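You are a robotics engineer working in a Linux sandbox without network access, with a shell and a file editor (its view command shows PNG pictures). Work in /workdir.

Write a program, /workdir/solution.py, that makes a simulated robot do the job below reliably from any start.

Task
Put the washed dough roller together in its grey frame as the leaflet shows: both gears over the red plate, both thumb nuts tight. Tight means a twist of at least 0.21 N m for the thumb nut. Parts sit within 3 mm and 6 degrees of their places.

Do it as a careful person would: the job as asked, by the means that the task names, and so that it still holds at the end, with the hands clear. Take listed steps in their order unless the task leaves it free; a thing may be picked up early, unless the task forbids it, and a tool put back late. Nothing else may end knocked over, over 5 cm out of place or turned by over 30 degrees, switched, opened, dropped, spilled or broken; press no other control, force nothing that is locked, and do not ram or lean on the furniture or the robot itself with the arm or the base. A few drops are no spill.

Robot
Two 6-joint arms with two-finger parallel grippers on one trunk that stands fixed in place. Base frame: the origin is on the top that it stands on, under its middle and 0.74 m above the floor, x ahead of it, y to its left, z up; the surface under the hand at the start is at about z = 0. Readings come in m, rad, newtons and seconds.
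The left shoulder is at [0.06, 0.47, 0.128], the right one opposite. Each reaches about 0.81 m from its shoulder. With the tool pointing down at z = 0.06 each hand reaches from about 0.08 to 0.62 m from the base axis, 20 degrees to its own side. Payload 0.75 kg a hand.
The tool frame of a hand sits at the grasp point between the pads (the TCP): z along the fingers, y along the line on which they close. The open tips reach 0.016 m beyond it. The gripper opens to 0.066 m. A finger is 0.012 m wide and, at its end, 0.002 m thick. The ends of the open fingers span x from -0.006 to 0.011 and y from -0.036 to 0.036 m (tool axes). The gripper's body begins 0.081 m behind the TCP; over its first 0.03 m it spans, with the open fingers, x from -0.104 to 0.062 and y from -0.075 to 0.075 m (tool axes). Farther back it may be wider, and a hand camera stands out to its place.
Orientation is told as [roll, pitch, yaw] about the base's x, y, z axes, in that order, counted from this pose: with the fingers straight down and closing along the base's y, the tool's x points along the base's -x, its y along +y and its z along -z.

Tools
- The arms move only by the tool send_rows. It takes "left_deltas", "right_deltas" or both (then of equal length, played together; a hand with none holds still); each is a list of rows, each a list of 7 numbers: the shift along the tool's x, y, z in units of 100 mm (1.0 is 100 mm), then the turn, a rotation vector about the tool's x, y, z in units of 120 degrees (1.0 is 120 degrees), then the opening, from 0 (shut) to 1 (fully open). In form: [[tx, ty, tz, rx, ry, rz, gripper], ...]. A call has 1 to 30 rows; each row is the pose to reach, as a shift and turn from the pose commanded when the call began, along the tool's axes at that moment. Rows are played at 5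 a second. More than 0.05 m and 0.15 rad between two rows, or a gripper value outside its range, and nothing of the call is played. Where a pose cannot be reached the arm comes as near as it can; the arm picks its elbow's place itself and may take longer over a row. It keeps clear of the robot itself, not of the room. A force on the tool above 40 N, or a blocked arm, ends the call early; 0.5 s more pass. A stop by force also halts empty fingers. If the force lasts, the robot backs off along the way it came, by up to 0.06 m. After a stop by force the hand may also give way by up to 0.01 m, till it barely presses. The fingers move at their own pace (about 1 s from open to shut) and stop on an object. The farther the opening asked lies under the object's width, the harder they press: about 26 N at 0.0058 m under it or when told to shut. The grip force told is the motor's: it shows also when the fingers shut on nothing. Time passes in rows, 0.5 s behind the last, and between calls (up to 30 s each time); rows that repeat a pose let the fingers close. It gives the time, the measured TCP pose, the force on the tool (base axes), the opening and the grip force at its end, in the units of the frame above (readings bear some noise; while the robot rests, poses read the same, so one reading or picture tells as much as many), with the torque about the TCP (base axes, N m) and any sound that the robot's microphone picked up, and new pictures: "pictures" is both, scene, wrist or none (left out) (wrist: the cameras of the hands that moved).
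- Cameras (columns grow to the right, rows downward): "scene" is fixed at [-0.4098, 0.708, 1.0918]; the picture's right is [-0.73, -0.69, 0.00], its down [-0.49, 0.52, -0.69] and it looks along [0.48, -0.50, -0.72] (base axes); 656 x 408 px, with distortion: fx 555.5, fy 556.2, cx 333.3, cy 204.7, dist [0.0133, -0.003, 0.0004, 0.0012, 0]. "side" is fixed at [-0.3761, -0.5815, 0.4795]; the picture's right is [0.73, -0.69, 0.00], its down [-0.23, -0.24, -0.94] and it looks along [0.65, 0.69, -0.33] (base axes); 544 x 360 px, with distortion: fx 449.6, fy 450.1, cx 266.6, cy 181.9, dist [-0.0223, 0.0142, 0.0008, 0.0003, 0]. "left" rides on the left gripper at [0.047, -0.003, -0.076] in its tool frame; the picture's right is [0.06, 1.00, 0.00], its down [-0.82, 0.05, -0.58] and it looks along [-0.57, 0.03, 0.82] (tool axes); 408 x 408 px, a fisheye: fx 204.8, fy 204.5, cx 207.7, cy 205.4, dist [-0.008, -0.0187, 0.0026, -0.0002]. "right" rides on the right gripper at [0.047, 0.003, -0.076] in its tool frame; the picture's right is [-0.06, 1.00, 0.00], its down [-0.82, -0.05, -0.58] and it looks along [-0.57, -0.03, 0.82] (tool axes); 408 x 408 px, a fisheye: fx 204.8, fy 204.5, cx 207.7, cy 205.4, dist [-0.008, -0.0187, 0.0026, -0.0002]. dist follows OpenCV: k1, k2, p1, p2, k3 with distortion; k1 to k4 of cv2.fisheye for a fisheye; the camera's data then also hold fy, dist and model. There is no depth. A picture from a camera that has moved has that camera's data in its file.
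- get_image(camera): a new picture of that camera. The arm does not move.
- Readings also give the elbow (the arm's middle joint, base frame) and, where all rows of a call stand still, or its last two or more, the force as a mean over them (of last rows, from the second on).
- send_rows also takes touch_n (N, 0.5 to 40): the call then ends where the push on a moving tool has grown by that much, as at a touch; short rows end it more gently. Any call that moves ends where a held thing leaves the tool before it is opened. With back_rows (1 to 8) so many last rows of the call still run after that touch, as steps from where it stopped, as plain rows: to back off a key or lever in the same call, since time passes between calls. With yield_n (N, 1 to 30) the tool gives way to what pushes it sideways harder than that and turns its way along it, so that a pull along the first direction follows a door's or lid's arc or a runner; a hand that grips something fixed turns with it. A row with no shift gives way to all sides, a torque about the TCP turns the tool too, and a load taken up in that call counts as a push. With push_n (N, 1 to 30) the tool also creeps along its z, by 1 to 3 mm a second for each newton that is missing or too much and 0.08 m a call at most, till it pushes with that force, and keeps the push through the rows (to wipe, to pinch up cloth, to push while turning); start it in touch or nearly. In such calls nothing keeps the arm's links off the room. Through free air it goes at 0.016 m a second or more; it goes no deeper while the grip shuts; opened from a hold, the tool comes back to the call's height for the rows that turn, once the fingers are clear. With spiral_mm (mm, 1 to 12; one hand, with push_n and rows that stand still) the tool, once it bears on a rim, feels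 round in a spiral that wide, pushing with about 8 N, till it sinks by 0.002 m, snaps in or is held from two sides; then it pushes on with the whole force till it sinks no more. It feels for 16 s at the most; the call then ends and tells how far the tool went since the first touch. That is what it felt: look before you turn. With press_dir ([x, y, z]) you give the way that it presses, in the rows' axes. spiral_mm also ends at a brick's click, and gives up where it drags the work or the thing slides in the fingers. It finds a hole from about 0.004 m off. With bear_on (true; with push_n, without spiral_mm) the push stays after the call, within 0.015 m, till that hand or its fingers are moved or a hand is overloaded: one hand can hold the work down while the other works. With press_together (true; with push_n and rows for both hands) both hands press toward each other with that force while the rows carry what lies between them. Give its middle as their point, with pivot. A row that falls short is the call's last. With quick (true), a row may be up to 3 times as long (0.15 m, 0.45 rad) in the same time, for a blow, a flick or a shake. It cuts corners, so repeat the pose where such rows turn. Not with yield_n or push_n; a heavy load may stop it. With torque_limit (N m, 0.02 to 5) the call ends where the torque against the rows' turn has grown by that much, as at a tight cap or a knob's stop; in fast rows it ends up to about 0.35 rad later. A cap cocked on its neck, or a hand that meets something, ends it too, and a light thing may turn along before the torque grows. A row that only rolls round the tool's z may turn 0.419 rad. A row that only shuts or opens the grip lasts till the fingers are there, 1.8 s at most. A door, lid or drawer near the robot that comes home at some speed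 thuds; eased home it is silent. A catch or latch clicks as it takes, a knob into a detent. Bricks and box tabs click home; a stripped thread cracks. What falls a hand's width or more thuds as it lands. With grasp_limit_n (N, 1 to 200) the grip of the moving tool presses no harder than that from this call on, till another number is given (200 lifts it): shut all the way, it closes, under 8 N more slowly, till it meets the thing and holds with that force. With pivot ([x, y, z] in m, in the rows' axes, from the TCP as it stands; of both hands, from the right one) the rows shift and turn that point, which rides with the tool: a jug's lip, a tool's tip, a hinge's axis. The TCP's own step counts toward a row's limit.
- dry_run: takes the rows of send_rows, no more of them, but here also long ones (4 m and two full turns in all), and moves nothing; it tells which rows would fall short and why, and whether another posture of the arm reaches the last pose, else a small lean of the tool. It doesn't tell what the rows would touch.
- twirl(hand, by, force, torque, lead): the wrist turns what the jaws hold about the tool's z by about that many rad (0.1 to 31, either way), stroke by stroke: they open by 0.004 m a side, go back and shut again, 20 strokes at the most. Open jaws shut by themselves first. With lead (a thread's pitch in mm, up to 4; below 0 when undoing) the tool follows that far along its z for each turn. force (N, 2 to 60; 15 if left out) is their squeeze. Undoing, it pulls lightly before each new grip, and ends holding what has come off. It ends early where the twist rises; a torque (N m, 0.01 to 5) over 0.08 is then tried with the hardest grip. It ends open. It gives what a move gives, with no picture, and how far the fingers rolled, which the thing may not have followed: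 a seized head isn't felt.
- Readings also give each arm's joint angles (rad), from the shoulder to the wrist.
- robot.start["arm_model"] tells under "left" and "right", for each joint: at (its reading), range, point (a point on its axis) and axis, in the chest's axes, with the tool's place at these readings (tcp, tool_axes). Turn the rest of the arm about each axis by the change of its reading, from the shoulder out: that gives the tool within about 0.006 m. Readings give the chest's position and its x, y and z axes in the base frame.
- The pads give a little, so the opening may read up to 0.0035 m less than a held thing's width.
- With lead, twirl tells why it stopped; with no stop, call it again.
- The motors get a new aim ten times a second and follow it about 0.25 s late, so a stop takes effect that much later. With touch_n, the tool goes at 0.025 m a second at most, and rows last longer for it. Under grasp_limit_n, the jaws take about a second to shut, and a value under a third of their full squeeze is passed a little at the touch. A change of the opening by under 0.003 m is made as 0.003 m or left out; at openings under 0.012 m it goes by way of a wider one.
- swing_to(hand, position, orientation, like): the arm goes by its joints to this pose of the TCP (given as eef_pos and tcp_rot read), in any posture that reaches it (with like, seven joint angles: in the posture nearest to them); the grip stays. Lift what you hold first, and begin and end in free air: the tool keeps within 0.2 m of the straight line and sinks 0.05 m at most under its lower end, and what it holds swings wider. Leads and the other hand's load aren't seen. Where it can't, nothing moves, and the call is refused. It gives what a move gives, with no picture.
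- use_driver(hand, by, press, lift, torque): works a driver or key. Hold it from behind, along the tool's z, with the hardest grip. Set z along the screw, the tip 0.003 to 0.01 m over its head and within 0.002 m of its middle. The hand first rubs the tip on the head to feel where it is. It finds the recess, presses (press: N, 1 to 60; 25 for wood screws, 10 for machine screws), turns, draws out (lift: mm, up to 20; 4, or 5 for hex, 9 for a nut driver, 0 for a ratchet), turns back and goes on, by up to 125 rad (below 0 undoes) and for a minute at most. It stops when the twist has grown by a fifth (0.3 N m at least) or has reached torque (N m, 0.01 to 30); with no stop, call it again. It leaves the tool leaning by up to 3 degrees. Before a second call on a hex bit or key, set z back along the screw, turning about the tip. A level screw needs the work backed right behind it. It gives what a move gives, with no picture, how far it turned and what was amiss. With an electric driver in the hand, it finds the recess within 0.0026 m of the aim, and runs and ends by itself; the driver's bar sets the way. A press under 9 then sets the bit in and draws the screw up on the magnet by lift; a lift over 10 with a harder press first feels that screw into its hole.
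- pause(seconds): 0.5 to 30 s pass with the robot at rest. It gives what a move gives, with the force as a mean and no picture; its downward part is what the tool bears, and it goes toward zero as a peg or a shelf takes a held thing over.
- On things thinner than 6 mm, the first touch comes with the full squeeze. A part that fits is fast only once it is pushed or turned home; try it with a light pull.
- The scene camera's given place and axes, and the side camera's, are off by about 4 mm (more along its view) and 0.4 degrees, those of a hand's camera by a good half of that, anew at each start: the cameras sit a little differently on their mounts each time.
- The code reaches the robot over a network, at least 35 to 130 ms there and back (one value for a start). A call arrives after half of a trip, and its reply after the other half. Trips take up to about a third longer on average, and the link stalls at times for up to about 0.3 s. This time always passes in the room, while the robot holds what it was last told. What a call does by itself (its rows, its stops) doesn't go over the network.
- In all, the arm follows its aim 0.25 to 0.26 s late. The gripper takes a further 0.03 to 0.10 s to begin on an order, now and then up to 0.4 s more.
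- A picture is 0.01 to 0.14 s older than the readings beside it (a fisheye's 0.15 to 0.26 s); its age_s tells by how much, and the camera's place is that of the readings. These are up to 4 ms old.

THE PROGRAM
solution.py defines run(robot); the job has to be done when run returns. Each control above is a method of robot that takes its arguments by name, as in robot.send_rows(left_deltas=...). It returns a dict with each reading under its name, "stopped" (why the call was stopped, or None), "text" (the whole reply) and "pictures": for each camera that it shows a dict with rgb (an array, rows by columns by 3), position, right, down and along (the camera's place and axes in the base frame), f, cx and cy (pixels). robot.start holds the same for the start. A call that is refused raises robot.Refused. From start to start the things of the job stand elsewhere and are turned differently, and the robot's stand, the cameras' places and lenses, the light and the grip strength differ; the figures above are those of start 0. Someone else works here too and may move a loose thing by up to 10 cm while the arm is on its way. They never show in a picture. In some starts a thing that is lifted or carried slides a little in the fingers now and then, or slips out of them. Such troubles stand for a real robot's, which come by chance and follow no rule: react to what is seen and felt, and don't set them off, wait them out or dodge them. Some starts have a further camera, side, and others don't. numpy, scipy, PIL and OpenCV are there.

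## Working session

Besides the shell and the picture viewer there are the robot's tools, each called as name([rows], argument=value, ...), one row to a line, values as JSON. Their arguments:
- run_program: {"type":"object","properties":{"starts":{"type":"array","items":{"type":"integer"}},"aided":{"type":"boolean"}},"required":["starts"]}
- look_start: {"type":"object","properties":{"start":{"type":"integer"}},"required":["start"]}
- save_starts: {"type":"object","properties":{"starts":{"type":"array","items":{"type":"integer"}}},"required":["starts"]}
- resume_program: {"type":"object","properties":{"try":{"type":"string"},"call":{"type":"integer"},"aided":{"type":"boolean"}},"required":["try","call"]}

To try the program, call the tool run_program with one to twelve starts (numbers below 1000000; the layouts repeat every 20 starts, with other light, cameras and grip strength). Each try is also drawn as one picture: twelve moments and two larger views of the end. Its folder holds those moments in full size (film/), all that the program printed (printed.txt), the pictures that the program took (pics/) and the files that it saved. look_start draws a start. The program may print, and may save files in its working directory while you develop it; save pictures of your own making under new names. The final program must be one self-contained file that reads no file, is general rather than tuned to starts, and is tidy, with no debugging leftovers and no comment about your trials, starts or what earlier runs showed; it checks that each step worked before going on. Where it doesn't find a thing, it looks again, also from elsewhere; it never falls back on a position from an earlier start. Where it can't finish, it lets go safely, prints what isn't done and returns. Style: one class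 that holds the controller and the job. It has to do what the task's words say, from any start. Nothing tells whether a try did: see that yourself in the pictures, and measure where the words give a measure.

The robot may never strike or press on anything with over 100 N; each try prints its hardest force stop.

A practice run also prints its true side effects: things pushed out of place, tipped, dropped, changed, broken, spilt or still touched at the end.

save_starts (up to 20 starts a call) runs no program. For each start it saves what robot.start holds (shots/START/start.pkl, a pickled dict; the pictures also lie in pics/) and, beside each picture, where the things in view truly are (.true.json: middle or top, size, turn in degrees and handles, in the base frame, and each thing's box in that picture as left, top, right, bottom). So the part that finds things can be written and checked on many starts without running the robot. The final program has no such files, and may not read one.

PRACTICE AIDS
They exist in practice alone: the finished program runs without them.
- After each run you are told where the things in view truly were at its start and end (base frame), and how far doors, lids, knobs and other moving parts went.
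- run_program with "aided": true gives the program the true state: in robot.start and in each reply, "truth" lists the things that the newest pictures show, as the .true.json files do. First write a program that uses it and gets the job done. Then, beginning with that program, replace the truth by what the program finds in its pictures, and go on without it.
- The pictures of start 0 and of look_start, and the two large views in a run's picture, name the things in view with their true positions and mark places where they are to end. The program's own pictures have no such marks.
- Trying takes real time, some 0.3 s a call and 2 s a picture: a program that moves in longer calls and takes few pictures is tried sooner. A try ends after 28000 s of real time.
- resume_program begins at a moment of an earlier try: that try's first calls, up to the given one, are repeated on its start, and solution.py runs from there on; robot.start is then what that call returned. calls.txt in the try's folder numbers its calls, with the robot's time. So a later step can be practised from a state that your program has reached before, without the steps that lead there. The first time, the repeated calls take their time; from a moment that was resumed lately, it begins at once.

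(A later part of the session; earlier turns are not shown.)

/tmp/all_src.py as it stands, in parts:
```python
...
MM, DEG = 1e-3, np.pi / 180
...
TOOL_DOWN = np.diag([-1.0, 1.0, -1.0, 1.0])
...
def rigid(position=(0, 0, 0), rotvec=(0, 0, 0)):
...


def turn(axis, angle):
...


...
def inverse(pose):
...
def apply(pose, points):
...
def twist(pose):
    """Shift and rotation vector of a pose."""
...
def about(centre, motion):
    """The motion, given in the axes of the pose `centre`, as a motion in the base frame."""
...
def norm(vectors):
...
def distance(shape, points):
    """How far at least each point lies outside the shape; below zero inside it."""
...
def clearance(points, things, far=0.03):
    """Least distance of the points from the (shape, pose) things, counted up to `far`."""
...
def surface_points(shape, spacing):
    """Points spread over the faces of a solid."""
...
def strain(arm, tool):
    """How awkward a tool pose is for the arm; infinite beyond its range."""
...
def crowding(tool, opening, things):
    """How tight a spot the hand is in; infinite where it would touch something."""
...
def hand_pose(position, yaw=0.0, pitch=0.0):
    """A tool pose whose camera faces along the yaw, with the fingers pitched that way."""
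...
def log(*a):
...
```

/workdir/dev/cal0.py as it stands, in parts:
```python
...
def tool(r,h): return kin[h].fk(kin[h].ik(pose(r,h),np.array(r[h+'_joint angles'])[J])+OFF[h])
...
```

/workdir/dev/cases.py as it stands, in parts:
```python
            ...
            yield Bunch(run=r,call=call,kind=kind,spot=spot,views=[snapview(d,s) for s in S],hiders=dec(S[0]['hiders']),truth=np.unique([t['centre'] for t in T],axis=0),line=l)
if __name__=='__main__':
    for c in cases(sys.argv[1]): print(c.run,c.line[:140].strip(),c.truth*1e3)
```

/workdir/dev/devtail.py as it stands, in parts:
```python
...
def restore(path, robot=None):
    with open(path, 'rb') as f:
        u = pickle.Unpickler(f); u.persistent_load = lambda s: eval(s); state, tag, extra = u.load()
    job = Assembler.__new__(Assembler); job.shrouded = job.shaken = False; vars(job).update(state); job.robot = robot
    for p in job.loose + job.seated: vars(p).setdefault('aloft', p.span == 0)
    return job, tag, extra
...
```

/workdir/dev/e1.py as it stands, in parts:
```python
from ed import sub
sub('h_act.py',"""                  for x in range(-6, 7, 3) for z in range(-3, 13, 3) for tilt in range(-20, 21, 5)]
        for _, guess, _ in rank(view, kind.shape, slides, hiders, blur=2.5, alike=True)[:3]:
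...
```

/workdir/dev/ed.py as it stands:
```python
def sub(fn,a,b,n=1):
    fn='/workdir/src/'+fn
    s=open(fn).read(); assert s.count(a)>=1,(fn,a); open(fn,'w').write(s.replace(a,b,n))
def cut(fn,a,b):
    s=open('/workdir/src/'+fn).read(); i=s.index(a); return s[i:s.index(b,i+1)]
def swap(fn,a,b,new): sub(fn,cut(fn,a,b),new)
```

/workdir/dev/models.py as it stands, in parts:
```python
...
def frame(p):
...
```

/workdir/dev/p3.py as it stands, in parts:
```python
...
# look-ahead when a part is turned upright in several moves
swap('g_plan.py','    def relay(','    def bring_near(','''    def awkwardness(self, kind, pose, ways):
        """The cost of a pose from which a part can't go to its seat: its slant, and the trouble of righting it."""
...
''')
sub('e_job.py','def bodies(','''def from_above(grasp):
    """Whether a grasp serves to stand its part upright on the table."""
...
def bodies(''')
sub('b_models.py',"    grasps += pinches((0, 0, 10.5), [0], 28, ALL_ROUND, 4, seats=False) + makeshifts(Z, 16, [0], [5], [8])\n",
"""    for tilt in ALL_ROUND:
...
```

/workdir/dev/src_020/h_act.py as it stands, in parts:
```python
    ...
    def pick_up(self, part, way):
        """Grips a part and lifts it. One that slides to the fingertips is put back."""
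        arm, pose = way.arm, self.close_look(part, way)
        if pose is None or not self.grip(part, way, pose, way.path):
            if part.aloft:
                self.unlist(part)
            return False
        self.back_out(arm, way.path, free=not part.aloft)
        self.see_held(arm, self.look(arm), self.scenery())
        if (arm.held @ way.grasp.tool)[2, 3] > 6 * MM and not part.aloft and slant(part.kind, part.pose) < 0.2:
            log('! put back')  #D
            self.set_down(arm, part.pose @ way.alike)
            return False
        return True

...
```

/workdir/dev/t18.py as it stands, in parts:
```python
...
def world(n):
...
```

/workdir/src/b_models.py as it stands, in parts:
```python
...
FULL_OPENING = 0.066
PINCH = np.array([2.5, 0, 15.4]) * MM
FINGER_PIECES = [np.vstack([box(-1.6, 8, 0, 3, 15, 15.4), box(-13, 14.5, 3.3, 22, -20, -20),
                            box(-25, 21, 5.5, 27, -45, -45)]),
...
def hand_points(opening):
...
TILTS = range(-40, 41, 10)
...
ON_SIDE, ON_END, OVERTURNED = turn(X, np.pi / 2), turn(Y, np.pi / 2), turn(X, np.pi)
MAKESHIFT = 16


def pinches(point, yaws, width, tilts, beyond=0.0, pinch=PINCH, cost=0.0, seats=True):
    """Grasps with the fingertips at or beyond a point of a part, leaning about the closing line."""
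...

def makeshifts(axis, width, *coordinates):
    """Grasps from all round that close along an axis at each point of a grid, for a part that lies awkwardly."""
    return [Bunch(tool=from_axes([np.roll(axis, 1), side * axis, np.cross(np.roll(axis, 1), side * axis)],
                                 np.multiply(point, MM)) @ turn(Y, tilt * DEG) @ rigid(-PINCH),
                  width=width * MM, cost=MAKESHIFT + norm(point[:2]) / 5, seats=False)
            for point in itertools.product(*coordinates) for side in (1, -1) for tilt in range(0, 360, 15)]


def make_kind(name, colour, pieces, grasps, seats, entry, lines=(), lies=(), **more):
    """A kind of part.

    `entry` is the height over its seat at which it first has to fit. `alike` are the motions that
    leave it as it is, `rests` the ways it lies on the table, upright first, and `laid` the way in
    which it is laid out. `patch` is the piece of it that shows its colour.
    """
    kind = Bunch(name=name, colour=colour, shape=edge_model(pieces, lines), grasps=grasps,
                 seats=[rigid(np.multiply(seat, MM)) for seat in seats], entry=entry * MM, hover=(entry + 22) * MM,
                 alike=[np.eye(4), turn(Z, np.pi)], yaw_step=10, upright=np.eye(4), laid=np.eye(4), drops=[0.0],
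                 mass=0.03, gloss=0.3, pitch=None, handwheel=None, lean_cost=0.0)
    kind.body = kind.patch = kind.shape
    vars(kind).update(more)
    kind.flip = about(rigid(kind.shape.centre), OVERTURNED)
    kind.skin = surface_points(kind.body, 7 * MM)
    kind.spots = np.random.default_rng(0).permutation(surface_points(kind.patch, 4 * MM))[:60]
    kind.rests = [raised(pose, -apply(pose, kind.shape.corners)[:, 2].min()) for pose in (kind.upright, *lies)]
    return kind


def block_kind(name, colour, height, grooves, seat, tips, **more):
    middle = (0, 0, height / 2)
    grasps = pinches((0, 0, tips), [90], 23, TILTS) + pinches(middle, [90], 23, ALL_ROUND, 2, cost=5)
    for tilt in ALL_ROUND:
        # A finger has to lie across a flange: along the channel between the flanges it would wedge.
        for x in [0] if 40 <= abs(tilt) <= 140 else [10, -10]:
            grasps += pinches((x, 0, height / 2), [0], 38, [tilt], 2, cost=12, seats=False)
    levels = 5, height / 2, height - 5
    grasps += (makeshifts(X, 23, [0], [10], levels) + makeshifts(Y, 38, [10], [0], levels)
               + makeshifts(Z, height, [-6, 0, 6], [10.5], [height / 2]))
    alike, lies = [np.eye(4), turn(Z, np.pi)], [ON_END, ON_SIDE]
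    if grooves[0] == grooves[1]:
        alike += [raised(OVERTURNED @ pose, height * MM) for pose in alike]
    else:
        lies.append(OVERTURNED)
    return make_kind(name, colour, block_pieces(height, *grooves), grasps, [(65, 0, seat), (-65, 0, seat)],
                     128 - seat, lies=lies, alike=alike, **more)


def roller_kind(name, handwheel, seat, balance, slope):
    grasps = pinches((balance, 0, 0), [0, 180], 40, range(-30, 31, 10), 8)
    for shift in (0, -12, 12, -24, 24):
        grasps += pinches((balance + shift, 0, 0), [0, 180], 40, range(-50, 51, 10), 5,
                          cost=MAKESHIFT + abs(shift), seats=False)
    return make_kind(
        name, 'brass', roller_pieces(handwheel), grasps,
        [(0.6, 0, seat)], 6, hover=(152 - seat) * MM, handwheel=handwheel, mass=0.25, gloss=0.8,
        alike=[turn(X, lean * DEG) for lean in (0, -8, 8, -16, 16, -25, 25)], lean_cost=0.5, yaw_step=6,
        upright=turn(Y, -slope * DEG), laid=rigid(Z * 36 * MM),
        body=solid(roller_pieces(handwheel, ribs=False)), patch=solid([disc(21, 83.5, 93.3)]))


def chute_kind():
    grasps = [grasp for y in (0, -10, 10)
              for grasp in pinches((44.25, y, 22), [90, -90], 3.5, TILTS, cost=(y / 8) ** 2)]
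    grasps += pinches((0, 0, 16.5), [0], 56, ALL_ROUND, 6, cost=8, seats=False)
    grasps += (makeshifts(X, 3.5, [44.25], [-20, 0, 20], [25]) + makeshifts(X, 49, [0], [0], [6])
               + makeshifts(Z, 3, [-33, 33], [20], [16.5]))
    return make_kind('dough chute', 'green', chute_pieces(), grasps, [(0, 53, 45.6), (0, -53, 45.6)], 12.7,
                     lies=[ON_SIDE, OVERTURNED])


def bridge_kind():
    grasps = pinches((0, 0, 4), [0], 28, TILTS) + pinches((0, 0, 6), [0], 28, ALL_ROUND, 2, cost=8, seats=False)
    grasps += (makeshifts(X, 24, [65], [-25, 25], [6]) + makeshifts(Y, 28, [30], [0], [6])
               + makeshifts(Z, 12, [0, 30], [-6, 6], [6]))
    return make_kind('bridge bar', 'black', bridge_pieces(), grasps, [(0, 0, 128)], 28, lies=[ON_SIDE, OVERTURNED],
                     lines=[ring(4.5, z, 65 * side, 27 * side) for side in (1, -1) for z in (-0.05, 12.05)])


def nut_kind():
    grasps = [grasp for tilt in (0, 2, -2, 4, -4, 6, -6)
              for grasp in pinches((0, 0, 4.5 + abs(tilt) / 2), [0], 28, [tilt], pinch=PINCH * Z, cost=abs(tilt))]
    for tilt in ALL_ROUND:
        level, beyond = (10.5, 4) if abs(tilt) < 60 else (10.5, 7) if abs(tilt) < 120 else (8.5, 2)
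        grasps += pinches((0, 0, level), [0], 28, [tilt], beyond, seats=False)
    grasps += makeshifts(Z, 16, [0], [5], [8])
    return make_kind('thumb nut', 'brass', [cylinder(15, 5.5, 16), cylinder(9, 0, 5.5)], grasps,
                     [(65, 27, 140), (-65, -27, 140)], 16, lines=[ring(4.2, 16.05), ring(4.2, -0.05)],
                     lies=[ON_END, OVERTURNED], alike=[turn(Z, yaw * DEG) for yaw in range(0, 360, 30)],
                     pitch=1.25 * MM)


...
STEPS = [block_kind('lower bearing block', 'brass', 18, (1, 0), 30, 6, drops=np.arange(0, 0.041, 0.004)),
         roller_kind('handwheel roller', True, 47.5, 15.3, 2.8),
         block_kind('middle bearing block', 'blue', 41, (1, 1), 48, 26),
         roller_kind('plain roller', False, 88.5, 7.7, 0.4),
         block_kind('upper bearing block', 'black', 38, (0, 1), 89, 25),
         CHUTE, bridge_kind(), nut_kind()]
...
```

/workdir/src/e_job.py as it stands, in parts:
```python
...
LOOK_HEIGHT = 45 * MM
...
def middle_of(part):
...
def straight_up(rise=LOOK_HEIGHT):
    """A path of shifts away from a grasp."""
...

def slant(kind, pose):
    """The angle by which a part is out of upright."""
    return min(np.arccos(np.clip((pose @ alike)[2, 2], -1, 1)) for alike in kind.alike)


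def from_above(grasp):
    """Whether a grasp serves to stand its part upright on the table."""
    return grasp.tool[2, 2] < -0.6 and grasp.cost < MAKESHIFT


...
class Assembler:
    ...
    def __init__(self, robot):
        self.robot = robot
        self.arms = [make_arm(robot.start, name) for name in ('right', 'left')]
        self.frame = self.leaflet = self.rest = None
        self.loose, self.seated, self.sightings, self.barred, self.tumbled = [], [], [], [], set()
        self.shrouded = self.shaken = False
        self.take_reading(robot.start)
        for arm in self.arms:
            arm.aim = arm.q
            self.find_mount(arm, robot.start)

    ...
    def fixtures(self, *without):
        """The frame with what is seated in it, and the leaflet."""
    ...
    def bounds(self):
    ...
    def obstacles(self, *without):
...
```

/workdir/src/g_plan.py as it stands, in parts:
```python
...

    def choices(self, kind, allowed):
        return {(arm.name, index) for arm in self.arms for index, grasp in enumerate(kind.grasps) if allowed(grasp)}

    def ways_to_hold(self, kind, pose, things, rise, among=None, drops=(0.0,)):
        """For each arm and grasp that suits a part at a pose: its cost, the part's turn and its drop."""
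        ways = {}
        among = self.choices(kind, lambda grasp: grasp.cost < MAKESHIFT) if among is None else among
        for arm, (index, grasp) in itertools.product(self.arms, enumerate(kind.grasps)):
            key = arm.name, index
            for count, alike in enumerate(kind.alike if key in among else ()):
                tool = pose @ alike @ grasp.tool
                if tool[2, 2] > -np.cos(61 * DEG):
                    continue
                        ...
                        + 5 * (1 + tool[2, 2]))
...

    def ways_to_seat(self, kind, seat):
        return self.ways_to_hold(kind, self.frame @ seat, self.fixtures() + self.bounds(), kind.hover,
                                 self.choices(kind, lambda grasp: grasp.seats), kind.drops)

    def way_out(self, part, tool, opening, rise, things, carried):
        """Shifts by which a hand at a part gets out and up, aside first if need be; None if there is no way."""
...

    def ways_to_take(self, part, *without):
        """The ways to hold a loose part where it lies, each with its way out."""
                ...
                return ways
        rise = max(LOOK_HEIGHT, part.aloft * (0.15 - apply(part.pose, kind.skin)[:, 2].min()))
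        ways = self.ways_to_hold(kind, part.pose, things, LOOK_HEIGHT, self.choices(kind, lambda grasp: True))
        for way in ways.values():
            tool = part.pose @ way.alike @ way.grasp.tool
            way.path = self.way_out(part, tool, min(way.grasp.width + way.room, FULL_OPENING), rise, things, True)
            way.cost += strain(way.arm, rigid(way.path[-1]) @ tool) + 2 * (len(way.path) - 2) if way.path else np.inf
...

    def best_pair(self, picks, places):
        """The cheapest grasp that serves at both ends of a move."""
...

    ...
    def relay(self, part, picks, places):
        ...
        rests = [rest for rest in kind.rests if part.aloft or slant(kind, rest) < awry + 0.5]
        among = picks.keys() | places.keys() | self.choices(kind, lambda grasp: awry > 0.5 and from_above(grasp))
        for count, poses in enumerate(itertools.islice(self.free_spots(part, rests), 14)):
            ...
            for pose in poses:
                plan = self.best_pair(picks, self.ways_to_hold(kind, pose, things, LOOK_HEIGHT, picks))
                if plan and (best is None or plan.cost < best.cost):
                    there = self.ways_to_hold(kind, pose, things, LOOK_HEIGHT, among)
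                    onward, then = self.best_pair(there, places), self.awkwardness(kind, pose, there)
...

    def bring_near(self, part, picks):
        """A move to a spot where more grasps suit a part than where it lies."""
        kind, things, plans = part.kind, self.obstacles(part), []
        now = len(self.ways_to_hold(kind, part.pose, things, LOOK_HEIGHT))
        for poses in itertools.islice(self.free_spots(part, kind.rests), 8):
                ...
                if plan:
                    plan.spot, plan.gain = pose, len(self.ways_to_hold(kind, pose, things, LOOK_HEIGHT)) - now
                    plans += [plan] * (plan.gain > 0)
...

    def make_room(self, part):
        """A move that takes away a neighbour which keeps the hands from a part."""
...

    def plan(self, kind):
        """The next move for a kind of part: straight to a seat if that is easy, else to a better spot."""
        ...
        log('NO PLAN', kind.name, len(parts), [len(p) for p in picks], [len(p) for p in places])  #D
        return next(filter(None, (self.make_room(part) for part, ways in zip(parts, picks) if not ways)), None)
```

```bash
kill -- -$(cat /tmp/bash_jobs.1000/38afe463d1b3/pid) 2>/dev/null; cd /workdir/dev && cat > p4.py <<'E'
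from ed import *
sub('g_plan.py','    def plan(self, kind):','''    def pushes(self, part, things):
        """Level pushes that a part has room for: where the fingertips start and end, and where it should end."""
        kind, middle = part.kind, middle_of(part)
        skin = apply(part.pose, kind.skin) + Z * 4 * MM
        for heading, share, length in itertools.product(range(0, 360, 30), (0.7, -0.7, 0), (0.012, 0.024)):
            ahead, aside = turn(Z, heading * DEG)[:3, :2].T
            line = middle + aside * share * ((skin - middle) @ aside).max() + np.outer(np.arange(-0.12, 0.1, MM), ahead)
            for touch in line[distance(kind.body, apply(inverse(part.pose), line)) < MM][:1]:
                lever = touch - middle
                spin = np.cross(lever, ahead * length)[2] / (lever @ lever + 0.4 * kind.shape.radius ** 2)
                motion = rigid(ahead * length) @ about(rigid(touch), turn(Z, spin))
                if clearance(apply(motion, skin), things) > min(clearance(skin, things), 0) - MM:
                    yield touch - ahead * 12 * MM, touch + ahead * (length - 6 * MM), motion @ part.pose

    def way_to_push(self, part, start, end, things):
        """The handiest way to lead the shut fingertips from one point to another beside a part, or None."""
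        tools = [hand_pose(start, yaw * DEG, pitch * DEG) @ rigid(-PINCH)
                 for yaw in range(0, 360, 20) for pitch in range(-30, 31, 10)]
        ways = [Bunch(arm=arm, grasp=None, tool=tool, sweep=end - start, cost=strain(arm, tool) + 5 * (1 + tool[2, 2]))
                for arm in self.arms for tool in tools]
        for way in sorted((way for way in ways if way.cost < 20), key=lambda way: way.cost):
            if all(crowding(rigid(way.sweep * share) @ way.tool, 0, things) < 12 for share in (1, 0, 0.5)):
                way.path = self.way_out(part, way.tool, 0, clear_rise(part), things, False)
                if way.path and strain(way.arm, rigid(way.path[-1]) @ way.tool) < np.inf:
                    return way
        return None

    def dislodge(self, part):
        """A push that should leave a part, which no grasp suits where it lies, where most grasps do."""
        things, plans = self.obstacles(part), []
        for start, end, pose in self.pushes(part, things):
            way = self.way_to_push(part, start, end, things)
            if way:
                gain = len(self.ways_to_take(Bunch(kind=part.kind, pose=pose, aloft=part.aloft), part))
                plans.append(Bunch(part=part, pick=way, spot=pose, cost=way.cost - 3 * gain, gain=gain))
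        plan = min(plans, key=lambda plan: plan.cost, default=None)
        log('! dislodge', len(plans), plan and (plan.gain, plan.pick.arm.name, plan.pick.sweep / MM, twist(plan.spot @ inverse(part.pose))[5] / DEG))  #D
        return plan

    def plan(self, kind):''')
sub('g_plan.py',"        return next(filter(None, (self.make_room(part) for part, ways in zip(parts, picks) if not ways)), None)",
"""        stuck = [part for part, ways in zip(parts, picks) if not ways]
        return next(filter(None, (self.make_room(part) or self.dislodge(part) for part in stuck)), None)""")
sub('g_plan.py',"        rise = max(LOOK_HEIGHT, part.aloft * (0.15 - apply(part.pose, kind.skin)[:, 2].min()))\n","")
sub('g_plan.py',"""            tool = part.pose @ way.alike @ way.grasp.tool
            way.path = self.way_out(part, tool, min(way.grasp.width + way.room, FULL_OPENING), rise, things, True)""",
"""            tool, opening = part.pose @ way.alike @ way.grasp.tool, min(way.grasp.width + way.room, FULL_OPENING)
            way.path = self.way_out(part, tool, opening, clear_rise(part), things, True)""")
sub('e_job.py','def slant(','''def clear_rise(part):
    """How far a loose part has to be lifted to come clear."""
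    return max(LOOK_HEIGHT, part.aloft * (0.15 - apply(part.pose, part.kind.skin)[:, 2].min()))


def slant(''')
E
python p4.py; cat > t32.py <<'E'
"""random resting places on the frame's base: is there a plan?"""
from lib import *
import lib, t18
lib.log=lambda *a:None
rng=np.random.default_rng(int(sys.argv[2])); ki=int(sys.argv[1]); k=STEPS[ki]; tot=ok=0; names=[q.name for q in STEPS]; inner=len(sys.argv)>4
for n in rng.permutation(20)[:int(sys.argv[3])]:
    job=t18.world(n); job.loose=[p for p in job.loose if names.index(p.kind.name)>ki]
    for q in STEPS[:ki]:
        for s in q.seats: job.seated.append(Bunch(kind=q,pose=job.frame@s,seat=s))
    c=0
    while c<4:
        rest=k.rests[rng.choice([0,0,3,3,1,2]) if ki==0 else rng.integers(len(k.rests))]; pose=turn(Z,rng.uniform(0,7))@rest
        loc=np.array([rng.uniform(-.05,.05),rng.uniform(-.04,.04),.0082] if inner else [rng.uniform(-.083,.077),rng.uniform(-.073,.073),.0082])
        pose=job.frame@rigid(loc-apply(pose,k.shape.centre)*[1,1,0])@pose
        if clearance(apply(pose,surface_points(k.body,2*MM)),job.fixtures())<0: continue
        c+=1; part=Bunch(kind=k,pose=pose,score=.7,span=0,aloft=True); t=time.time()
        W=job.ways_to_take(part); tot+=1; ok+=bool(W); t1=time.time()-t
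        if not W:
            plan=job.dislodge(part); P=inverse(job.frame)@pose
            print(np.round(job.frame[:2,3]*1e3),np.round(loc[:2]*1e3),'up','xyz'[int(np.argmax(abs(pose[2,:3])))],'long axis %.0f'%(np.arctan2(P[1,1],P[0,1])%np.pi/DEG),'->',plan and (plan.gain,np.round(plan.pick.sweep@job.frame[:3,:2]*1e3),round(twist(plan.spot@inverse(pose))[5]/DEG)),'%.1fs %.0fs'%(t1,time.time()-t),flush=True)
print(k.name,ok,tot)
E
(timeout 500 python t32.py 0 1 8 inner > /tmp/o1 &); timeout 500 python t32.py 0 2 8 inner; cat /tmp/o1
```

```text
[ 320.   70.] [-7. 14.] up z long axis 150 -> (0, array([18., -0.]), 0) 1.1s 20s
[ 320.   70.] [-31. -12.] up z long axis 67 -> (1, array([ -0., -18.]), -16) 1.2s 23s
[ 320.   70.] [ 28. -15.] up z long axis 87 -> (0, array([18., -0.]), 0) 1.6s 25s
[ 320.   70.] [-3. 16.] up z long axis 101 -> (0, array([18., -0.]), 0) 1.5s 17s
[320. -30.] [ 35.  12.] up z long axis 3 -> (0, array([  9.,  16.]), 0) 1.5s 18s
[320. -30.] [ 39.   9.] up z long axis 86 -> None 1.5s 15s
[320. -30.] [ 19. -13.] up z long axis 110 -> (0, array([18., -0.]), 0) 1.5s 26s
[ 320.   20.] [-1. 10.] up z long axis 91 -> (0, array([18., -0.]), 0) 1.7s 29s
[ 320.   20.] [ 25.   6.] up z long axis 106 -> None 1.4s 28s
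[ 320.   20.] [ -6. -16.] up y long axis 174 -> None 1.4s 24s
[270. -80.] [-29.   5.] up z long axis 114 -> (0, array([ -9., -16.]), -21) 1.7s 31s
[270. -80.] [-25.  10.] up x long axis 125 -> (1, array([-26., -15.]), -34) 1.4s 32s
[270. -80.] [29. -8.] up y long axis 129 -> None 1.3s 20s
[270. -80.] [  6.  17.] up x long axis 84 -> None 1.4s 16s
[ 320.   70.] [  5. -17.] up z long axis 167 -> (0, array([-18.,   0.]), 0) 1.4s 21s
[ 320.   70.] [ 41.  14.] up z long axis 91 -> (0, array([  0.,  18.]), -8) 1.5s 20s
[ 320.   70.] [-24.  -3.] up z long axis 172 -> (0, array([-16.,  -9.]), 0) 1.3s 21s
[ 320.   70.] [ 14. -11.] up x long axis 8 -> (0, array([ -0., -18.]), 0) 1.2s 24s
[ 320.   70.] [-3.  7.] up z long axis 125 -> None 1.0s 21s
[ 320.   70.] [-24.  -6.] up z long axis 17 -> None 1.3s 21s
[ 320.   70.] [18. -1.] up z long axis 118 -> (0, array([16., -9.]), 0) 1.3s 30s
[320. -80.] [-24.  20.] up z long axis 172 -> (0, array([-18.,   0.]), -13) 1.6s 18s
[320. -80.] [  4. -18.] up x long axis 21 -> (0, array([ -0., -18.]), -15) 1.0s 22s
[320. -80.] [ 28.   9.] up z long axis 160 -> (0, array([-9., 16.]), -22) 1.6s 28s
[320. -80.] [ 36.  30.] up z long axis 73 -> None 1.5s 11s
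[270. -80.] [ 34. -17.] up z long axis 19 -> (0, array([  9., -16.]), 0) 1.3s 16s
[270. -80.] [-39.  11.] up z long axis 79 -> None 1.7s 19s
[270. -80.] [ 23.  12.] up z long axis 63 -> (0, array([ 16.,   9.]), 17) 1.4s 24s
[270. -80.] [ 26.  16.] up y long axis 13 -> None 1.1s 19s
[320. -30.] [-8. 13.] up x long axis 61 -> (0, array([18., -0.]), 0) 1.2s 25s
[320. -30.] [ -5. -11.] up x long axis 56 -> None 1.2s 27s
[320. -30.] [-30. -17.] up x long axis 134 -> (0, array([-16.,  -9.]), 13) 1.4s 24s
[320. -30.] [ 29.  21.] up z long axis 41 -> None 1.3s 17s
[ 220.   20.] [ 19.   0.] up x long axis 98 -> (0, array([18., -0.]), 18) 1.6s 44s
[ 220.   20.] [25. -5.] up z long axis 24 -> None 1.8s 35s
[ 320.   20.] [ 41. -39.] up y long axis 174 -> (5, array([  0.,  18.]), 0) 1.2s 15s
[ 320.   20.] [ 31.  10.] up z long axis 153 -> (1, array([  9.,  16.]), -14) 1.4s 27s
[ 320.   20.] [-35.   1.] up z long axis 112 -> (0, array([ -9., -16.]), -21) 1.3s 20s
[ 320.   70.] [ 22. -18.] up z long axis 148 -> None 1.4s 19s
[ 320.   70.] [-42. -23.] up z long axis 98 -> None 1.5s 9s
[ 320.   70.] [-11. -13.] up x long axis 143 -> (0, array([ -9., -16.]), 16) 0.9s 21s
[ 320.   70.] [ 17.  15.] up z long axis 97 -> None 1.4s 16s
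[ 320.   70.] [-33. -18.] up y long axis 116 -> None 1.0s 13s
```

```bash
cd /workdir/dev && cat > t43.py <<'E'
from lib import *
import t18
job=t18.world(0); job.loose=[]; job.rest=None
fx,fy,op=map(float,sys.argv[1:4])
job.frame=rigid([fx,fy,0],[0,0,-np.pi/2]); job.leaflet=rigid([fx+.21,fy+.01,0],[0,0,-np.pi/2]); things=job.obstacles()
pts=hand_points(op*MM)
print('closing azimuth in the frame 0..170; digit = least roll/10 deg')
for x,y in ((0,0),(0,10),(0,-10),(0,20),(0,-20),(20,0),(20,15),(20,-15),(38,0),(38,15),(38,-15),(-38,15),(-38,-15)):
    row=''
    for az in range(0,180,10):
        best='.'
        for roll in (0,10,-10,20,-20,30,-30):
            if best!='.': break
            for side,tilt in itertools.product((0,180),range(-50,51,5)):
                tool=job.frame@rigid(np.array([x,y,21])*MM,Z*(az-90+side)*DEG)@TOOL_DOWN@turn(X,roll*DEG)@turn(Y,tilt*DEG)@rigid(-PINCH)
                if min(strain(a,tool) for a in job.arms)<np.inf and clearance(apply(tool,pts),things,2*MM)>MM: best=str(abs(roll)//10); break
        row+=best
    print('%4d %4d'%(x,y),row,flush=True)
E
(python t43.py .32 .07 30 > /tmp/o1; python t43.py .32 .07 45 > /tmp/o3) & python t43.py .22 .02 30 > /tmp/o2;  python t43.py .32 .07 0 > /tmp/o4; wait; paste /tmp/o1 /tmp/o2 /tmp/o3 /tmp/o4 | tail -n +2
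```

```text
   0    0 .........0........	   0    0 .........0........	   0    0 ..................	   0    0 .....11..0...1....
   0   10 ......11....1.....	   0   10 ......11....1.....	   0   10 0.................	   0   10 ....12100.0.121...
   0  -10 ......11..........	   0  -10 ......11....1.....	   0  -10 0.................	   0  -10 ....12100.0.121...
   0   20 ..................	   0   20 ..................	   0   20 0.................	   0   20 ....21111..1.22...
   0  -20 ..................	   0  -20 ..................	   0  -20 0.................	   0  -20 ....21111..1.22...
  20    0 .......000........	  20    0 .......000........	  20    0 ..................	  20    0 ....22000011022...
  20   15 ..................	  20   15 ..................	  20   15 ....2.............	  20   15 ......1011..11....
  20  -15 .............2.2..	  20  -15 .............2....	  20  -15 ..............22..	  20  -15 .....100000.22....
  38    0 ......1..0........	  38    0 ......1..0........	  38    0 ..................	  38    0 ......00001022....
  38   15 .....0222.........	  38   15 .....0222.........	  38   15 .......1..........	  38   15 ....321111001.....
  38  -15 ...........120....	  38  -15 ...........120....	  38  -15 ...........01.....	  38  -15 ......000031333...
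 -38   15 ...........123....	 -38   15 ...........120....	 -38   15 ...........01.....	 -38   15 ......000031333...
 -38  -15 .....0222.........	 -38  -15 .....0222.........	 -38  -15 .......1..........	 -38  -15 ....321111001.....
```

```bash
cd /workdir/dev && cat > t44.py <<'E'
from lib import *
import lib, t18
lib.log=lambda *a:None
DEPTH=float(os.environ.get('DEPTH',3.5)); SQ=float(os.environ.get('SQ',.88))
def bite(part, tool, opening):
    """width, centre offset and squareness"""
    ys=np.arange(-opening/2,opening/2,.5*MM)
    pts=PINCH-Z*DEPTH*MM+np.array([-2,2])[:,None,None]*X*MM+ys[:,None]*Y
    gaps=distance(part.kind.body,apply(inverse(part.pose)@tool,pts.reshape(-1,3))).reshape(2,-1)
    sq=1; ends=[]
    for g in gaps:
        i=np.flatnonzero(g<0)
        if len(i)<3 or i[0]<2 or i[-1]>len(g)-3: return None
        sq=min(sq,(g[i[0]-2]-g[i[0]-1])/(.5*MM),(g[i[-1]+2]-g[i[-1]+1])/(.5*MM)); ends.append(ys[[i[0],i[-1]]])
    return sq,np.mean(ends,0)
def improvise(job,part,seed=0):
    rng=np.random.default_rng(seed); things=job.obstacles(part)+[(part.kind.body,part.pose)]
    def rate(tool,opening):
        b=bite(part,tool,opening) if opening>.006 else None
        if b is None or b[0]<SQ or min(strain(a,tool) for a in job.arms)==np.inf: return -np.inf,0,0
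        gap=clearance(apply(tool,hand_points(opening)),things,2.5*MM)
        return gap/MM+10*(b[0]-1)-abs(b[1].mean())*50,gap,b
    skin=apply(part.pose,part.kind.skin); top=skin[skin[:,2]>skin[:,2].max()-.008]; pop=[]
    for _ in range(9000):
        tool=rigid(rng.choice(top)-Z*4*MM,Z*rng.uniform(0,7))@TOOL_DOWN@rigid(rotvec=rng.normal(0,(.15,.4,0)))@rigid(-PINCH)
        op=rng.uniform(.012,.066); b=bite(part,tool,op)
        if b and b[0]>SQ:
            tool=tool@rigid(Y*b[1].mean()); op=min(.066,np.ptp(b[1])+.009); pop.append((*rate(tool,op),tool,op))
    n0=len(pop)
    for size in np.geomspace(1,.2,14):
        pop=sorted(pop,key=lambda e:-e[0])[:int(60*size)]; new=[]
        for e in pop:
            for _ in range(12):
                s=rng.normal(0,size,7); tool=e[3]@about(rigid(PINCH),rigid(s[:3]*[2e-3,1e-3,1e-3],s[3:6]*3*DEG)); op=min(.066,e[4]+s[6]*1.5e-3)
                r=rate(tool,op)
                if r[0]>e[0]: e=(*r,tool,op)
            new.append(e)
        pop=new
    return n0,sorted(pop,key=lambda e:-e[0])
if __name__=='__main__':
  rng=np.random.default_rng(int(sys.argv[2])); ki=int(sys.argv[1]); k=STEPS[ki]; names=[q.name for q in STEPS]; inner=len(sys.argv)>4
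  for n in rng.permutation(20)[:int(sys.argv[3])]:
    job=t18.world(n); job.loose=[p for p in job.loose if names.index(p.kind.name)>ki]
    for q in STEPS[:ki]:
        for s in q.seats: job.seated.append(Bunch(kind=q,pose=job.frame@s,seat=s))
    c=0
    while c<1:
        rest=k.rests[rng.choice([0,0,3,3,1,2]) if ki==0 else rng.integers(len(k.rests))]; pose=turn(Z,rng.uniform(0,7))@rest
        loc=np.array([rng.uniform(-.05,.05),rng.uniform(-.04,.04),.0082] if inner else [rng.uniform(-.083,.077),rng.uniform(-.073,.073),.0082])
        pose=job.frame@rigid(loc-apply(pose,k.shape.centre)*[1,1,0])@pose
        if clearance(apply(pose,surface_points(k.body,2*MM)),job.fixtures())<0: continue
        c+=1; part=Bunch(kind=k,pose=pose,score=.7,span=0,aloft=True)
        W=job.ways_to_take(part); t=time.time(); n0,pop=improvise(job,part); P=inverse(job.frame)@pose; e=pop[0]
        outs=sum(bool(job.way_out(part,e[3],e[4],clear_rise(part),job.obstacles(part),True)) for e in pop)
        print(np.round(job.frame[:2,3]*1e3),np.round(loc[:2]*1e3),'xyz'[int(np.argmax(abs(pose[2,:3])))],'%3.0f'%(np.arctan2(P[1,1],P[0,1])%np.pi/DEG),'grid',len(W),'| gap %.1f sq %.2f w %.0f off %.0f op %.0f'%(e[1]*1e3,e[2][0],np.ptp(e[2][1])*1e3,e[2][1].mean()*1e3,e[4]*1e3),'outs',outs,n0,'%.0fs'%(time.time()-t),flush=True)
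E
(timeout 550 python t44.py 0 1 20 inner > /tmp/o1 &); timeout 550 python t44.py 0 2 20 inner; cat /tmp/o1
```

```text
[ 320.   70.] [-7. 14.] z 150 grid 0 | gap 2.5 sq 0.98 w 23 off 0 op 33 outs 12 602 10s
[320. -30.] [-31. -12.] z  67 grid 0 | gap 1.8 sq 0.99 w 30 off -2 op 46 outs 9 647 12s
[ 320.   20.] [ 28. -15.] z  87 grid 0 | gap 0.1 sq 0.88 w 26 off 0 op 36 outs 0 720 10s
[270. -80.] [-3. 16.] z 101 grid 0 | gap 1.1 sq 0.98 w 23 off -0 op 34 outs 2 753 11s
[ 320.   70.] [-30.  31.] x 132 grid 3 | gap 2.5 sq 1.00 w 38 off 0 op 47 outs 4 242 8s
[ 320.   70.] [ 35.  12.] z   3 grid 0 | gap 2.0 sq 0.96 w 24 off 2 op 36 outs 8 464 9s
[ 270.   20.] [ 39.   9.] z  86 grid 0 | gap 1.6 sq 0.99 w 30 off -1 op 43 outs 7 723 13s
[270. -30.] [ 19. -13.] z 110 grid 0 | gap 2.5 sq 0.99 w 8 off -1 op 21 outs 12 508 11s
[ 320.   20.] [-32.   8.] z 159 grid 2 | gap 2.5 sq 1.00 w 23 off 0 op 30 outs 12 557 14s
[ 220.   20.] [-1. 10.] z  91 grid 0 | gap 2.3 sq 0.98 w 10 off -0 op 20 outs 12 471 12s
[ 270.   20.] [ 25.   6.] z 106 grid 0 | gap 0.9 sq 0.98 w 32 off 1 op 38 outs 2 770 14s
[ 320.   70.] [ -6. -16.] y 174 grid 0 | gap 2.5 sq 1.00 w 18 off -0 op 24 outs 12 564 13s
[320. -80.] [-29.   5.] z 114 grid 0 | gap 0.5 sq 0.98 w 30 off -0 op 33 outs 1 765 15s
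[320. -30.] [-25.  10.] x 125 grid 0 | gap 2.1 sq 0.93 w 14 off 1 op 24 outs 7 274 10s
[ 320.   20.] [29. -8.] y 129 grid 0 | gap 2.5 sq 1.00 w 18 off -0 op 27 outs 12 567 13s
[ 320.   70.] [  6.  17.] x  84 grid 0 | gap 1.4 sq 0.95 w 14 off 0 op 24 outs 2 262 10s
[ 220.   70.] [  5. -17.] z 167 grid 0 | gap 2.5 sq 1.00 w 30 off 1 op 55 outs 4 416 11s
[ 320.   70.] [ 41.  14.] z  91 grid 0 | gap 1.4 sq 0.98 w 32 off 1 op 42 outs 3 717 14s
[ 320.   70.] [-24.  -3.] z 172 grid 0 | gap 2.5 sq 1.00 w 23 off -0 op 29 outs 12 441 13s
[320. -80.] [ 14. -11.] x   8 grid 0 | gap 2.5 sq 1.00 w 18 off -0 op 24 outs 12 210 10s
[320. -80.] [-24.  20.] z 172 grid 0 | gap 1.8 sq 0.98 w 23 off -2 op 32 outs 3 578 10s
[270. -80.] [  4. -18.] x  21 grid 0 | gap 2.0 sq 0.99 w 18 off -2 op 28 outs 10 226 8s
[320. -30.] [ 28.   9.] z 160 grid 0 | gap 2.5 sq 0.99 w 23 off 1 op 32 outs 4 380 9s
[ 220.   20.] [ 36.  30.] z  73 grid 0 | gap 2.5 sq 0.98 w 32 off 1 op 51 outs 12 412 8s
[ 320.   20.] [ 34. -17.] z  19 grid 0 | gap 2.5 sq 0.99 w 23 off 3 op 39 outs 12 629 11s
[ 320.   70.] [-39.  11.] z  79 grid 0 | gap -0.4 sq 0.97 w 32 off 0 op 44 outs 0 675 11s
[ 320.   70.] [ 23.  12.] z  63 grid 0 | gap 2.5 sq 0.99 w 8 off 1 op 21 outs 12 402 8s
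[270. -30.] [ 26.  16.] y  13 grid 0 | gap 2.5 sq 1.00 w 23 off -0 op 29 outs 12 632 11s
[320. -30.] [-8. 13.] x  61 grid 0 | gap 1.9 sq 0.94 w 14 off 0 op 22 outs 6 203 9s
[ 320.   70.] [ -5. -11.] x  56 grid 0 | gap 2.5 sq 0.92 w 19 off 1 op 30 outs 7 187 9s
[ 220.   70.] [-30. -17.] x 134 grid 0 | gap 2.4 sq 1.00 w 18 off -4 op 35 outs 12 233 12s
[ 320.   70.] [ 29.  21.] z  41 grid 0 | gap 2.5 sq 1.00 w 30 off 1 op 46 outs 12 434 10s
[320. -80.] [ 19.   0.] x  98 grid 0 | gap 1.9 sq 0.99 w 38 off -0 op 42 outs 3 296 10s
[ 320.   70.] [34. -9.] y   3 grid 3 | gap 2.5 sq 1.00 w 23 off -0 op 32 outs 12 567 15s
[ 270.   20.] [-12.  -9.] x 167 grid 0 | gap 2.5 sq 1.00 w 18 off 0 op 23 outs 12 198 11s
[ 270.   20.] [25. -5.] z  24 grid 0 | gap 2.5 sq 0.98 w 23 off -0 op 31 outs 12 618 15s
[ 320.   70.] [ 41. -39.] y 174 grid 0 | gap 2.5 sq 1.00 w 23 off 0 op 30 outs 12 566 13s
[ 320.   20.] [ 31.  10.] z 153 grid 0 | gap 2.5 sq 0.99 w 23 off 2 op 34 outs 3 390 11s
[ 320.   70.] [ 17.   6.] x 165 grid 2 | gap 2.5 sq 1.00 w 18 off -0 op 26 outs 12 216 10s
[ 320.   20.] [-35.   1.] z 112 grid 0 | gap 0.7 sq 0.99 w 30 off 0 op 34 outs 1 763 14s
```

```bash
cd /workdir/dev && cat > p5.py <<'E'
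from ed import *
# drop the push and the grid of makeshifts
swap('g_plan.py','    def pushes(','    def plan(self, kind):','')
sub('g_plan.py',"""        stuck = [part for part, ways in zip(parts, picks) if not ways]
        return next(filter(None, (self.make_room(part) or self.dislodge(part) for part in stuck)), None)""",
"        return next(filter(None, (self.make_room(part) for part, ways in zip(parts, picks) if not ways)), None)")
swap('b_models.py','def makeshifts(','def make_kind(','''def bite(kind, tool, opening):
    """Where along their line open pads would meet a part, and how squarely; None if they wouldn't.

    The tool pose is given in the part's axes.
    """
    step = 0.5 * MM
    across = np.arange(-opening / 2, opening / 2, step)
    lines = apply(tool, PAD_SPOTS[:, None] + across[:, None] * Y)
    ends, squareness = [], 1.0
    for gaps in distance(kind.body, lines.reshape(-1, 3)).reshape(len(lines), -1):
        inside = np.flatnonzero(gaps < 0)
        if len(inside) < 3 or inside[0] < 2 or inside[-1] > len(gaps) - 3:
            return None
        first, last = inside[[0, -1]]
        ends.append(across[[first, last]])
        squareness = min(squareness, min(gaps[first - 2] - gaps[first - 1], gaps[last + 2] - gaps[last + 1]) / step)
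    widths = np.ptp(ends, axis=1) + step
    if squareness < 0.9 or np.ptp(widths) > 1.2 * MM:
        return None
    return Bunch(width=widths.mean(), middle=np.mean(ends), squareness=squareness)


''')
sub('b_models.py',"MAKESHIFT = 16\n","")
sub('b_models.py',"FINGER_PIECES = ","PAD_SPOTS = PINCH - np.array([(2, 0, 3.5), (-2, 0, 3.5), (0, 0, 1)]) * MM\nFINGER_PIECES = ")
swap('b_models.py',"    levels = 5, height / 2","    alike, lies = [np.eye(4)","")
sub('b_models.py',"""    for shift in (0, -12, 12, -24, 24):
        grasps += pinches((balance + shift, 0, 0), [0, 180], 40, range(-50, 51, 10), 5,
                          cost=MAKESHIFT + abs(shift), seats=False)
""","""    for shift in (0, -12, 12):
        grasps += pinches((balance + shift, 0, 0), [0, 180], 40, TILTS, 5, cost=16 + abs(shift), seats=False)
""")
swap('b_models.py',"    grasps += (makeshifts(X, 3.5","    return make_kind('dough chute'","")
swap('b_models.py',"    grasps += (makeshifts(X, 24","    return make_kind('bridge bar'","")
sub('b_models.py',"    grasps += makeshifts(Z, 16, [0], [5], [8])\n","")
sub('e_job.py',"    return grasp.tool[2, 2] < -0.6 and grasp.cost < MAKESHIFT\n","    return grasp.tool[2, 2] < -0.6\n")
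swap('g_plan.py','    def choices(','                tool = pose @ alike @ grasp.tool','''    def choices(self, kind, allowed=lambda grasp: True):
        return {(arm.name, index): Bunch(arm=arm, grasp=grasp)
                for arm in self.arms for index, grasp in enumerate(kind.grasps) if allowed(grasp)}

    def ways_to_hold(self, kind, pose, things, among, rise=LOOK_HEIGHT, drops=(0.0,)):
        """For each choice of arm and grasp that suits a part at a pose: its cost, the part's turn and its drop."""
        ways = {}
        for key, choice in among.items():
            arm, grasp = choice.arm, choice.grasp
            for count, alike in enumerate(kind.alike):
''')
sub('g_plan.py',"""self.fixtures() + self.bounds(), kind.hover,
                                 self.choices(kind, lambda grasp: grasp.seats), kind.drops)""","""self.fixtures() + self.bounds(),
                                 self.choices(kind, lambda grasp: grasp.seats), kind.hover, kind.drops)""")
swap('g_plan.py','    def ways_to_take(','    def best_pair(','''    def rate_pinch(self, part, tool, opening, things):
        """A way to take a part with the tool at a pose, costed by all that speaks against it; None if it is none."""
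        kind, local = part.kind, inverse(part.pose) @ tool
        met = bite(kind, local, opening) if 0.013 < opening <= FULL_OPENING else None
        if met is None:
            return None
        arm = min(self.arms, key=lambda arm: strain(arm, tool))
        gap = min(clearance(apply(tool, hand_points(opening)), things, 3 * MM), apply(tool, PINCH)[2] - 3 * MM)
        lever = norm((apply(tool, PINCH) - middle_of(part))[:2]) * (0.1 + kind.mass)
        cost = (25 - 3 * gap / MM + 40 * (1 - met.squareness) + (0.15 * abs(met.middle) + 0.6 * lever) / MM
                + strain(arm, tool) / 5)
        centred = local @ rigid(Y * met.middle)
        return Bunch(arm=arm, grasp=Bunch(tool=centred, width=met.width, cost=0.0), cost=cost, tool=tool, gap=gap,
                     alike=local @ inverse(centred), room=opening - met.width)

    def improvise(self, part, things):
        """Ways to take a part that lies awkwardly, found by climbing from random pinches on its top."""
        random, ways = np.random.default_rng(len(self.barred) + self.moves), []
        skin, things = apply(part.pose, part.kind.skin), things + [(part.kind.body, part.pose)]
        for point in random.choice(skin[skin[:, 2] > np.percentile(skin[:, 2], 35)], 15000):
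            tool = (hand_pose(point - Z * 4 * MM, random.uniform(0, 2 * np.pi))
                    @ rigid(rotvec=random.normal(0, (0.15, 0.4, 0))) @ rigid(-PINCH))
            met = bite(part.kind, inverse(part.pose) @ tool, random.uniform(0.013, 0.1))
            if met:
                ways.append(self.rate_pinch(part, tool @ rigid(Y * met.middle), met.width + 10 * MM, things))
        for size in np.geomspace(1, 0.2, 14):
            ways = sorted(filter(None, ways), key=lambda way: way.cost)[:int(60 * size)]
            for k in list(range(len(ways))) * 12:
                step = random.normal(0, size, 7) * [2 * MM, MM, MM, 3 * DEG, 3 * DEG, 3 * DEG, 1.5 * MM]
                way = self.rate_pinch(part, ways[k].tool @ about(rigid(PINCH), rigid(step[:3], step[3:6])),
                                      ways[k].grasp.width + ways[k].room + step[6], things)
                if way and way.cost < ways[k].cost:
                    ways[k] = way
        log('  improvised', [(round(way.cost), round(way.gap / MM, 1), round(way.grasp.width / MM)) for way in ways[:4]])  #D
        return {(way.arm.name, -1 - k): way for k, way in enumerate(ways) if way.gap > 0.6 * MM}

    def with_way_out(self, part, ways, things):
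        """Those of the ways to hold a part by which it can be drawn out, each with its path."""
        for way in ways.values():
            tool, opening = part.pose @ way.alike @ way.grasp.tool, min(way.grasp.width + way.room, FULL_OPENING)
            way.path = self.way_out(part, tool, opening, clear_rise(part), things, True)
            way.cost += strain(way.arm, rigid(way.path[-1]) @ tool) + 2 * (len(way.path) - 2) if way.path else np.inf
        return {key: way for key, way in ways.items() if way.cost < np.inf}

    def ways_to_take(self, part, *without):
        """The ways to hold a loose part where it lies, each with its way out."""
        things = self.obstacles(part, *without)
        ways = self.ways_to_hold(part.kind, part.pose, things, self.choices(part.kind))
        if ways and stands_free(part):
            for way in ways.values():
                way.path = straight_up()
            return ways
        ways = self.with_way_out(part, ways, things)
        if len(ways) < 3:
            ways.update(self.with_way_out(part, self.improvise(part, things), things))
        return ways

''')
sub('g_plan.py',"picks.keys() | places.keys() | self.choices(kind, lambda grasp: awry > 0.5 and from_above(grasp))","{**picks, **places, **self.choices(kind, lambda grasp: awry > 0.5 and from_above(grasp))}")
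sub('g_plan.py',"things, LOOK_HEIGHT, picks)","things, picks)",5)
sub('g_plan.py',"things, LOOK_HEIGHT, among)","things, among)")
sub('g_plan.py',"        kind, things, plans = part.kind, self.obstacles(part), []\n        now = len(self.ways_to_hold(kind, part.pose, things, LOOK_HEIGHT))",
"        kind, things, every, plans = part.kind, self.obstacles(part), self.choices(part.kind), []\n        now = len(self.ways_to_hold(kind, part.pose, things, every))")
sub('g_plan.py',"len(self.ways_to_hold(kind, pose, things, LOOK_HEIGHT)) - now","len(self.ways_to_hold(kind, pose, things, every)) - now")
sub('e_job.py','def from_above(','''def stands_free(part):
    return not part.aloft and slant(part.kind, part.pose) < 0.2


def from_above(''')
sub('h_act.py',"> 6 * MM and not part.aloft and slant(part.kind, part.pose) < 0.2:","> 6 * MM and stands_free(part):")
sub('e_job.py',"        self.shrouded = self.shaken = False\n","        self.shrouded = self.shaken = False\n        self.random = np.random.default_rng(0)\n")
sub('g_plan.py',"        random, ways = np.random.default_rng(len(self.barred) + self.moves), []\n        skin, things = apply(part.pose, part.kind.skin), things + [(part.kind.body, part.pose)]\n",
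"        random, skin, ways = self.random, apply(part.pose, part.kind.skin), []\n        things = things + [(part.kind.body, part.pose)]\n")
E
python p5.py; sed -i 's/job.shrouded = job.shaken = False;/job.shrouded = job.shaken = False; job.random = np.random.default_rng(0);/' devtail.py
python - <<'E'
s=open('t32.py').read()
i=s.index("        if not W:\n"); j=s.index("print(k.name,ok,tot)")
s=s[:i]+"""        P=inverse(job.frame)@pose; b=min(W.values(),key=lambda w:w.cost+w.grasp.cost,default=None)
        print(np.round(job.frame[:2,3]*1e3),np.round(loc[:2]*1e3),'xyz'[int(np.argmax(abs(pose[2,:3])))],'%.0f'%(np.arctan2(P[1,1],P[0,1])%np.pi/DEG),'->',len(W),b and 'c%.0f w%.0f r%.0f gap %.1f path %d'%(b.cost,b.grasp.width*1e3,b.room*1e3,getattr(b,'gap',-.001)*1e3,len(b.path)),'%.0fs'%t1,flush=True)
"""+s[j:]
open('t32.py','w').write(s.replace('while c<4','while c<1'))
E
grep -n "MAKESHIFT\|makeshift" ../src/*; (timeout 550 python t32.py 0 1 16 inner > /tmp/o1 &); timeout 550 python t32.py 0 2 16 inner; cat /tmp/o1
```

```text
[ 320.   70.] [-7. 14.] z 150 -> 12 c19 w24 r7 gap 2.6 path 2 18s
[320. -30.] [-31. -12.] z 67 -> 8 c22 w31 r17 gap 1.5 path 2 21s
[ 320.   20.] [ 28. -15.] z 87 -> 0 None 17s
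[270. -80.] [-3. 16.] z 101 -> 2 c24 w23 r11 gap 0.9 path 2 21s
[ 320.   70.] [-30.  31.] x 132 -> 12 c16 w30 r17 gap 3.0 path 2 17s
[ 320.   70.] [ 35.  12.] z 3 -> 12 c20 w24 r7 gap 2.5 path 2 20s
[ 270.   20.] [ 39.   9.] z 86 -> 11 c22 w30 r14 gap 1.5 path 2 21s
[270. -30.] [ 19. -13.] z 110 -> 0 None 18s
[ 320.   20.] [-32.   8.] z 159 -> 11 c17 w23 r6 gap 2.7 path 2 20s
[ 220.   20.] [-1. 10.] z 91 -> 0 None 22s
[ 270.   20.] [ 25.   6.] z 106 -> 1 c23 w30 r4 gap 0.8 path 2 19s
[ 320.   70.] [ -6. -16.] y 174 -> 12 c17 w18 r9 gap 3.0 path 2 17s
[320. -80.] [-29.   5.] z 114 -> 3 c21 w30 r13 gap 1.3 path 2 20s
[320. -30.] [-25.  10.] x 125 -> 1 c29 w31 r17 gap 1.5 path 2 15s
[ 320.   20.] [29. -8.] y 129 -> 12 c16 w18 r6 gap 3.0 path 2 17s
[ 320.   70.] [  6.  17.] x 84 -> 0 None 15s
lower bearing block 12 16
[320. -80.] [-24.  20.] z 172 -> 4 c21 w23 r5 gap 1.6 path 2 19s
[270. -80.] [  4. -18.] x 21 -> 12 c21 w18 r9 gap 2.1 path 2 16s
[320. -30.] [ 28.   9.] z 160 -> 12 c18 w23 r9 gap 3.0 path 2 21s
[ 220.   20.] [ 36.  30.] z 73 -> 12 c17 w31 r19 gap 3.0 path 2 20s
[ 320.   20.] [ 34. -17.] z 19 -> 12 c18 w23 r16 gap 2.8 path 2 21s
[ 320.   70.] [-39.  11.] z 79 -> 0 None 19s
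[ 320.   70.] [ 23.  12.] z 63 -> 5 c23 w31 r11 gap 1.1 path 2 20s
[270. -30.] [ 26.  16.] y 13 -> 12 c16 w23 r7 gap 3.0 path 2 17s
[320. -30.] [-8. 13.] x 61 -> 0 None 15s
[ 320.   70.] [ -5. -11.] x 56 -> 7 c21 w19 r10 gap 2.2 path 2 15s
[ 220.   70.] [-30. -17.] x 134 -> 11 c20 w19 r14 gap 2.6 path 2 16s
[ 320.   70.] [ 29.  21.] z 41 -> 11 c17 w30 r16 gap 3.0 path 2 20s
[320. -80.] [ 19.   0.] x 98 -> 3 c22 w30 r10 gap 1.1 path 2 17s
[ 320.   70.] [34. -9.] y 3 -> 12 c16 w23 r6 gap 3.0 path 2 20s
[ 270.   20.] [-12.  -9.] x 167 -> 12 c17 w18 r10 gap 3.0 path 2 15s
[ 270.   20.] [25. -5.] z 24 -> 12 c19 w24 r7 gap 2.4 path 2 20s
lower bearing block 14 16
```

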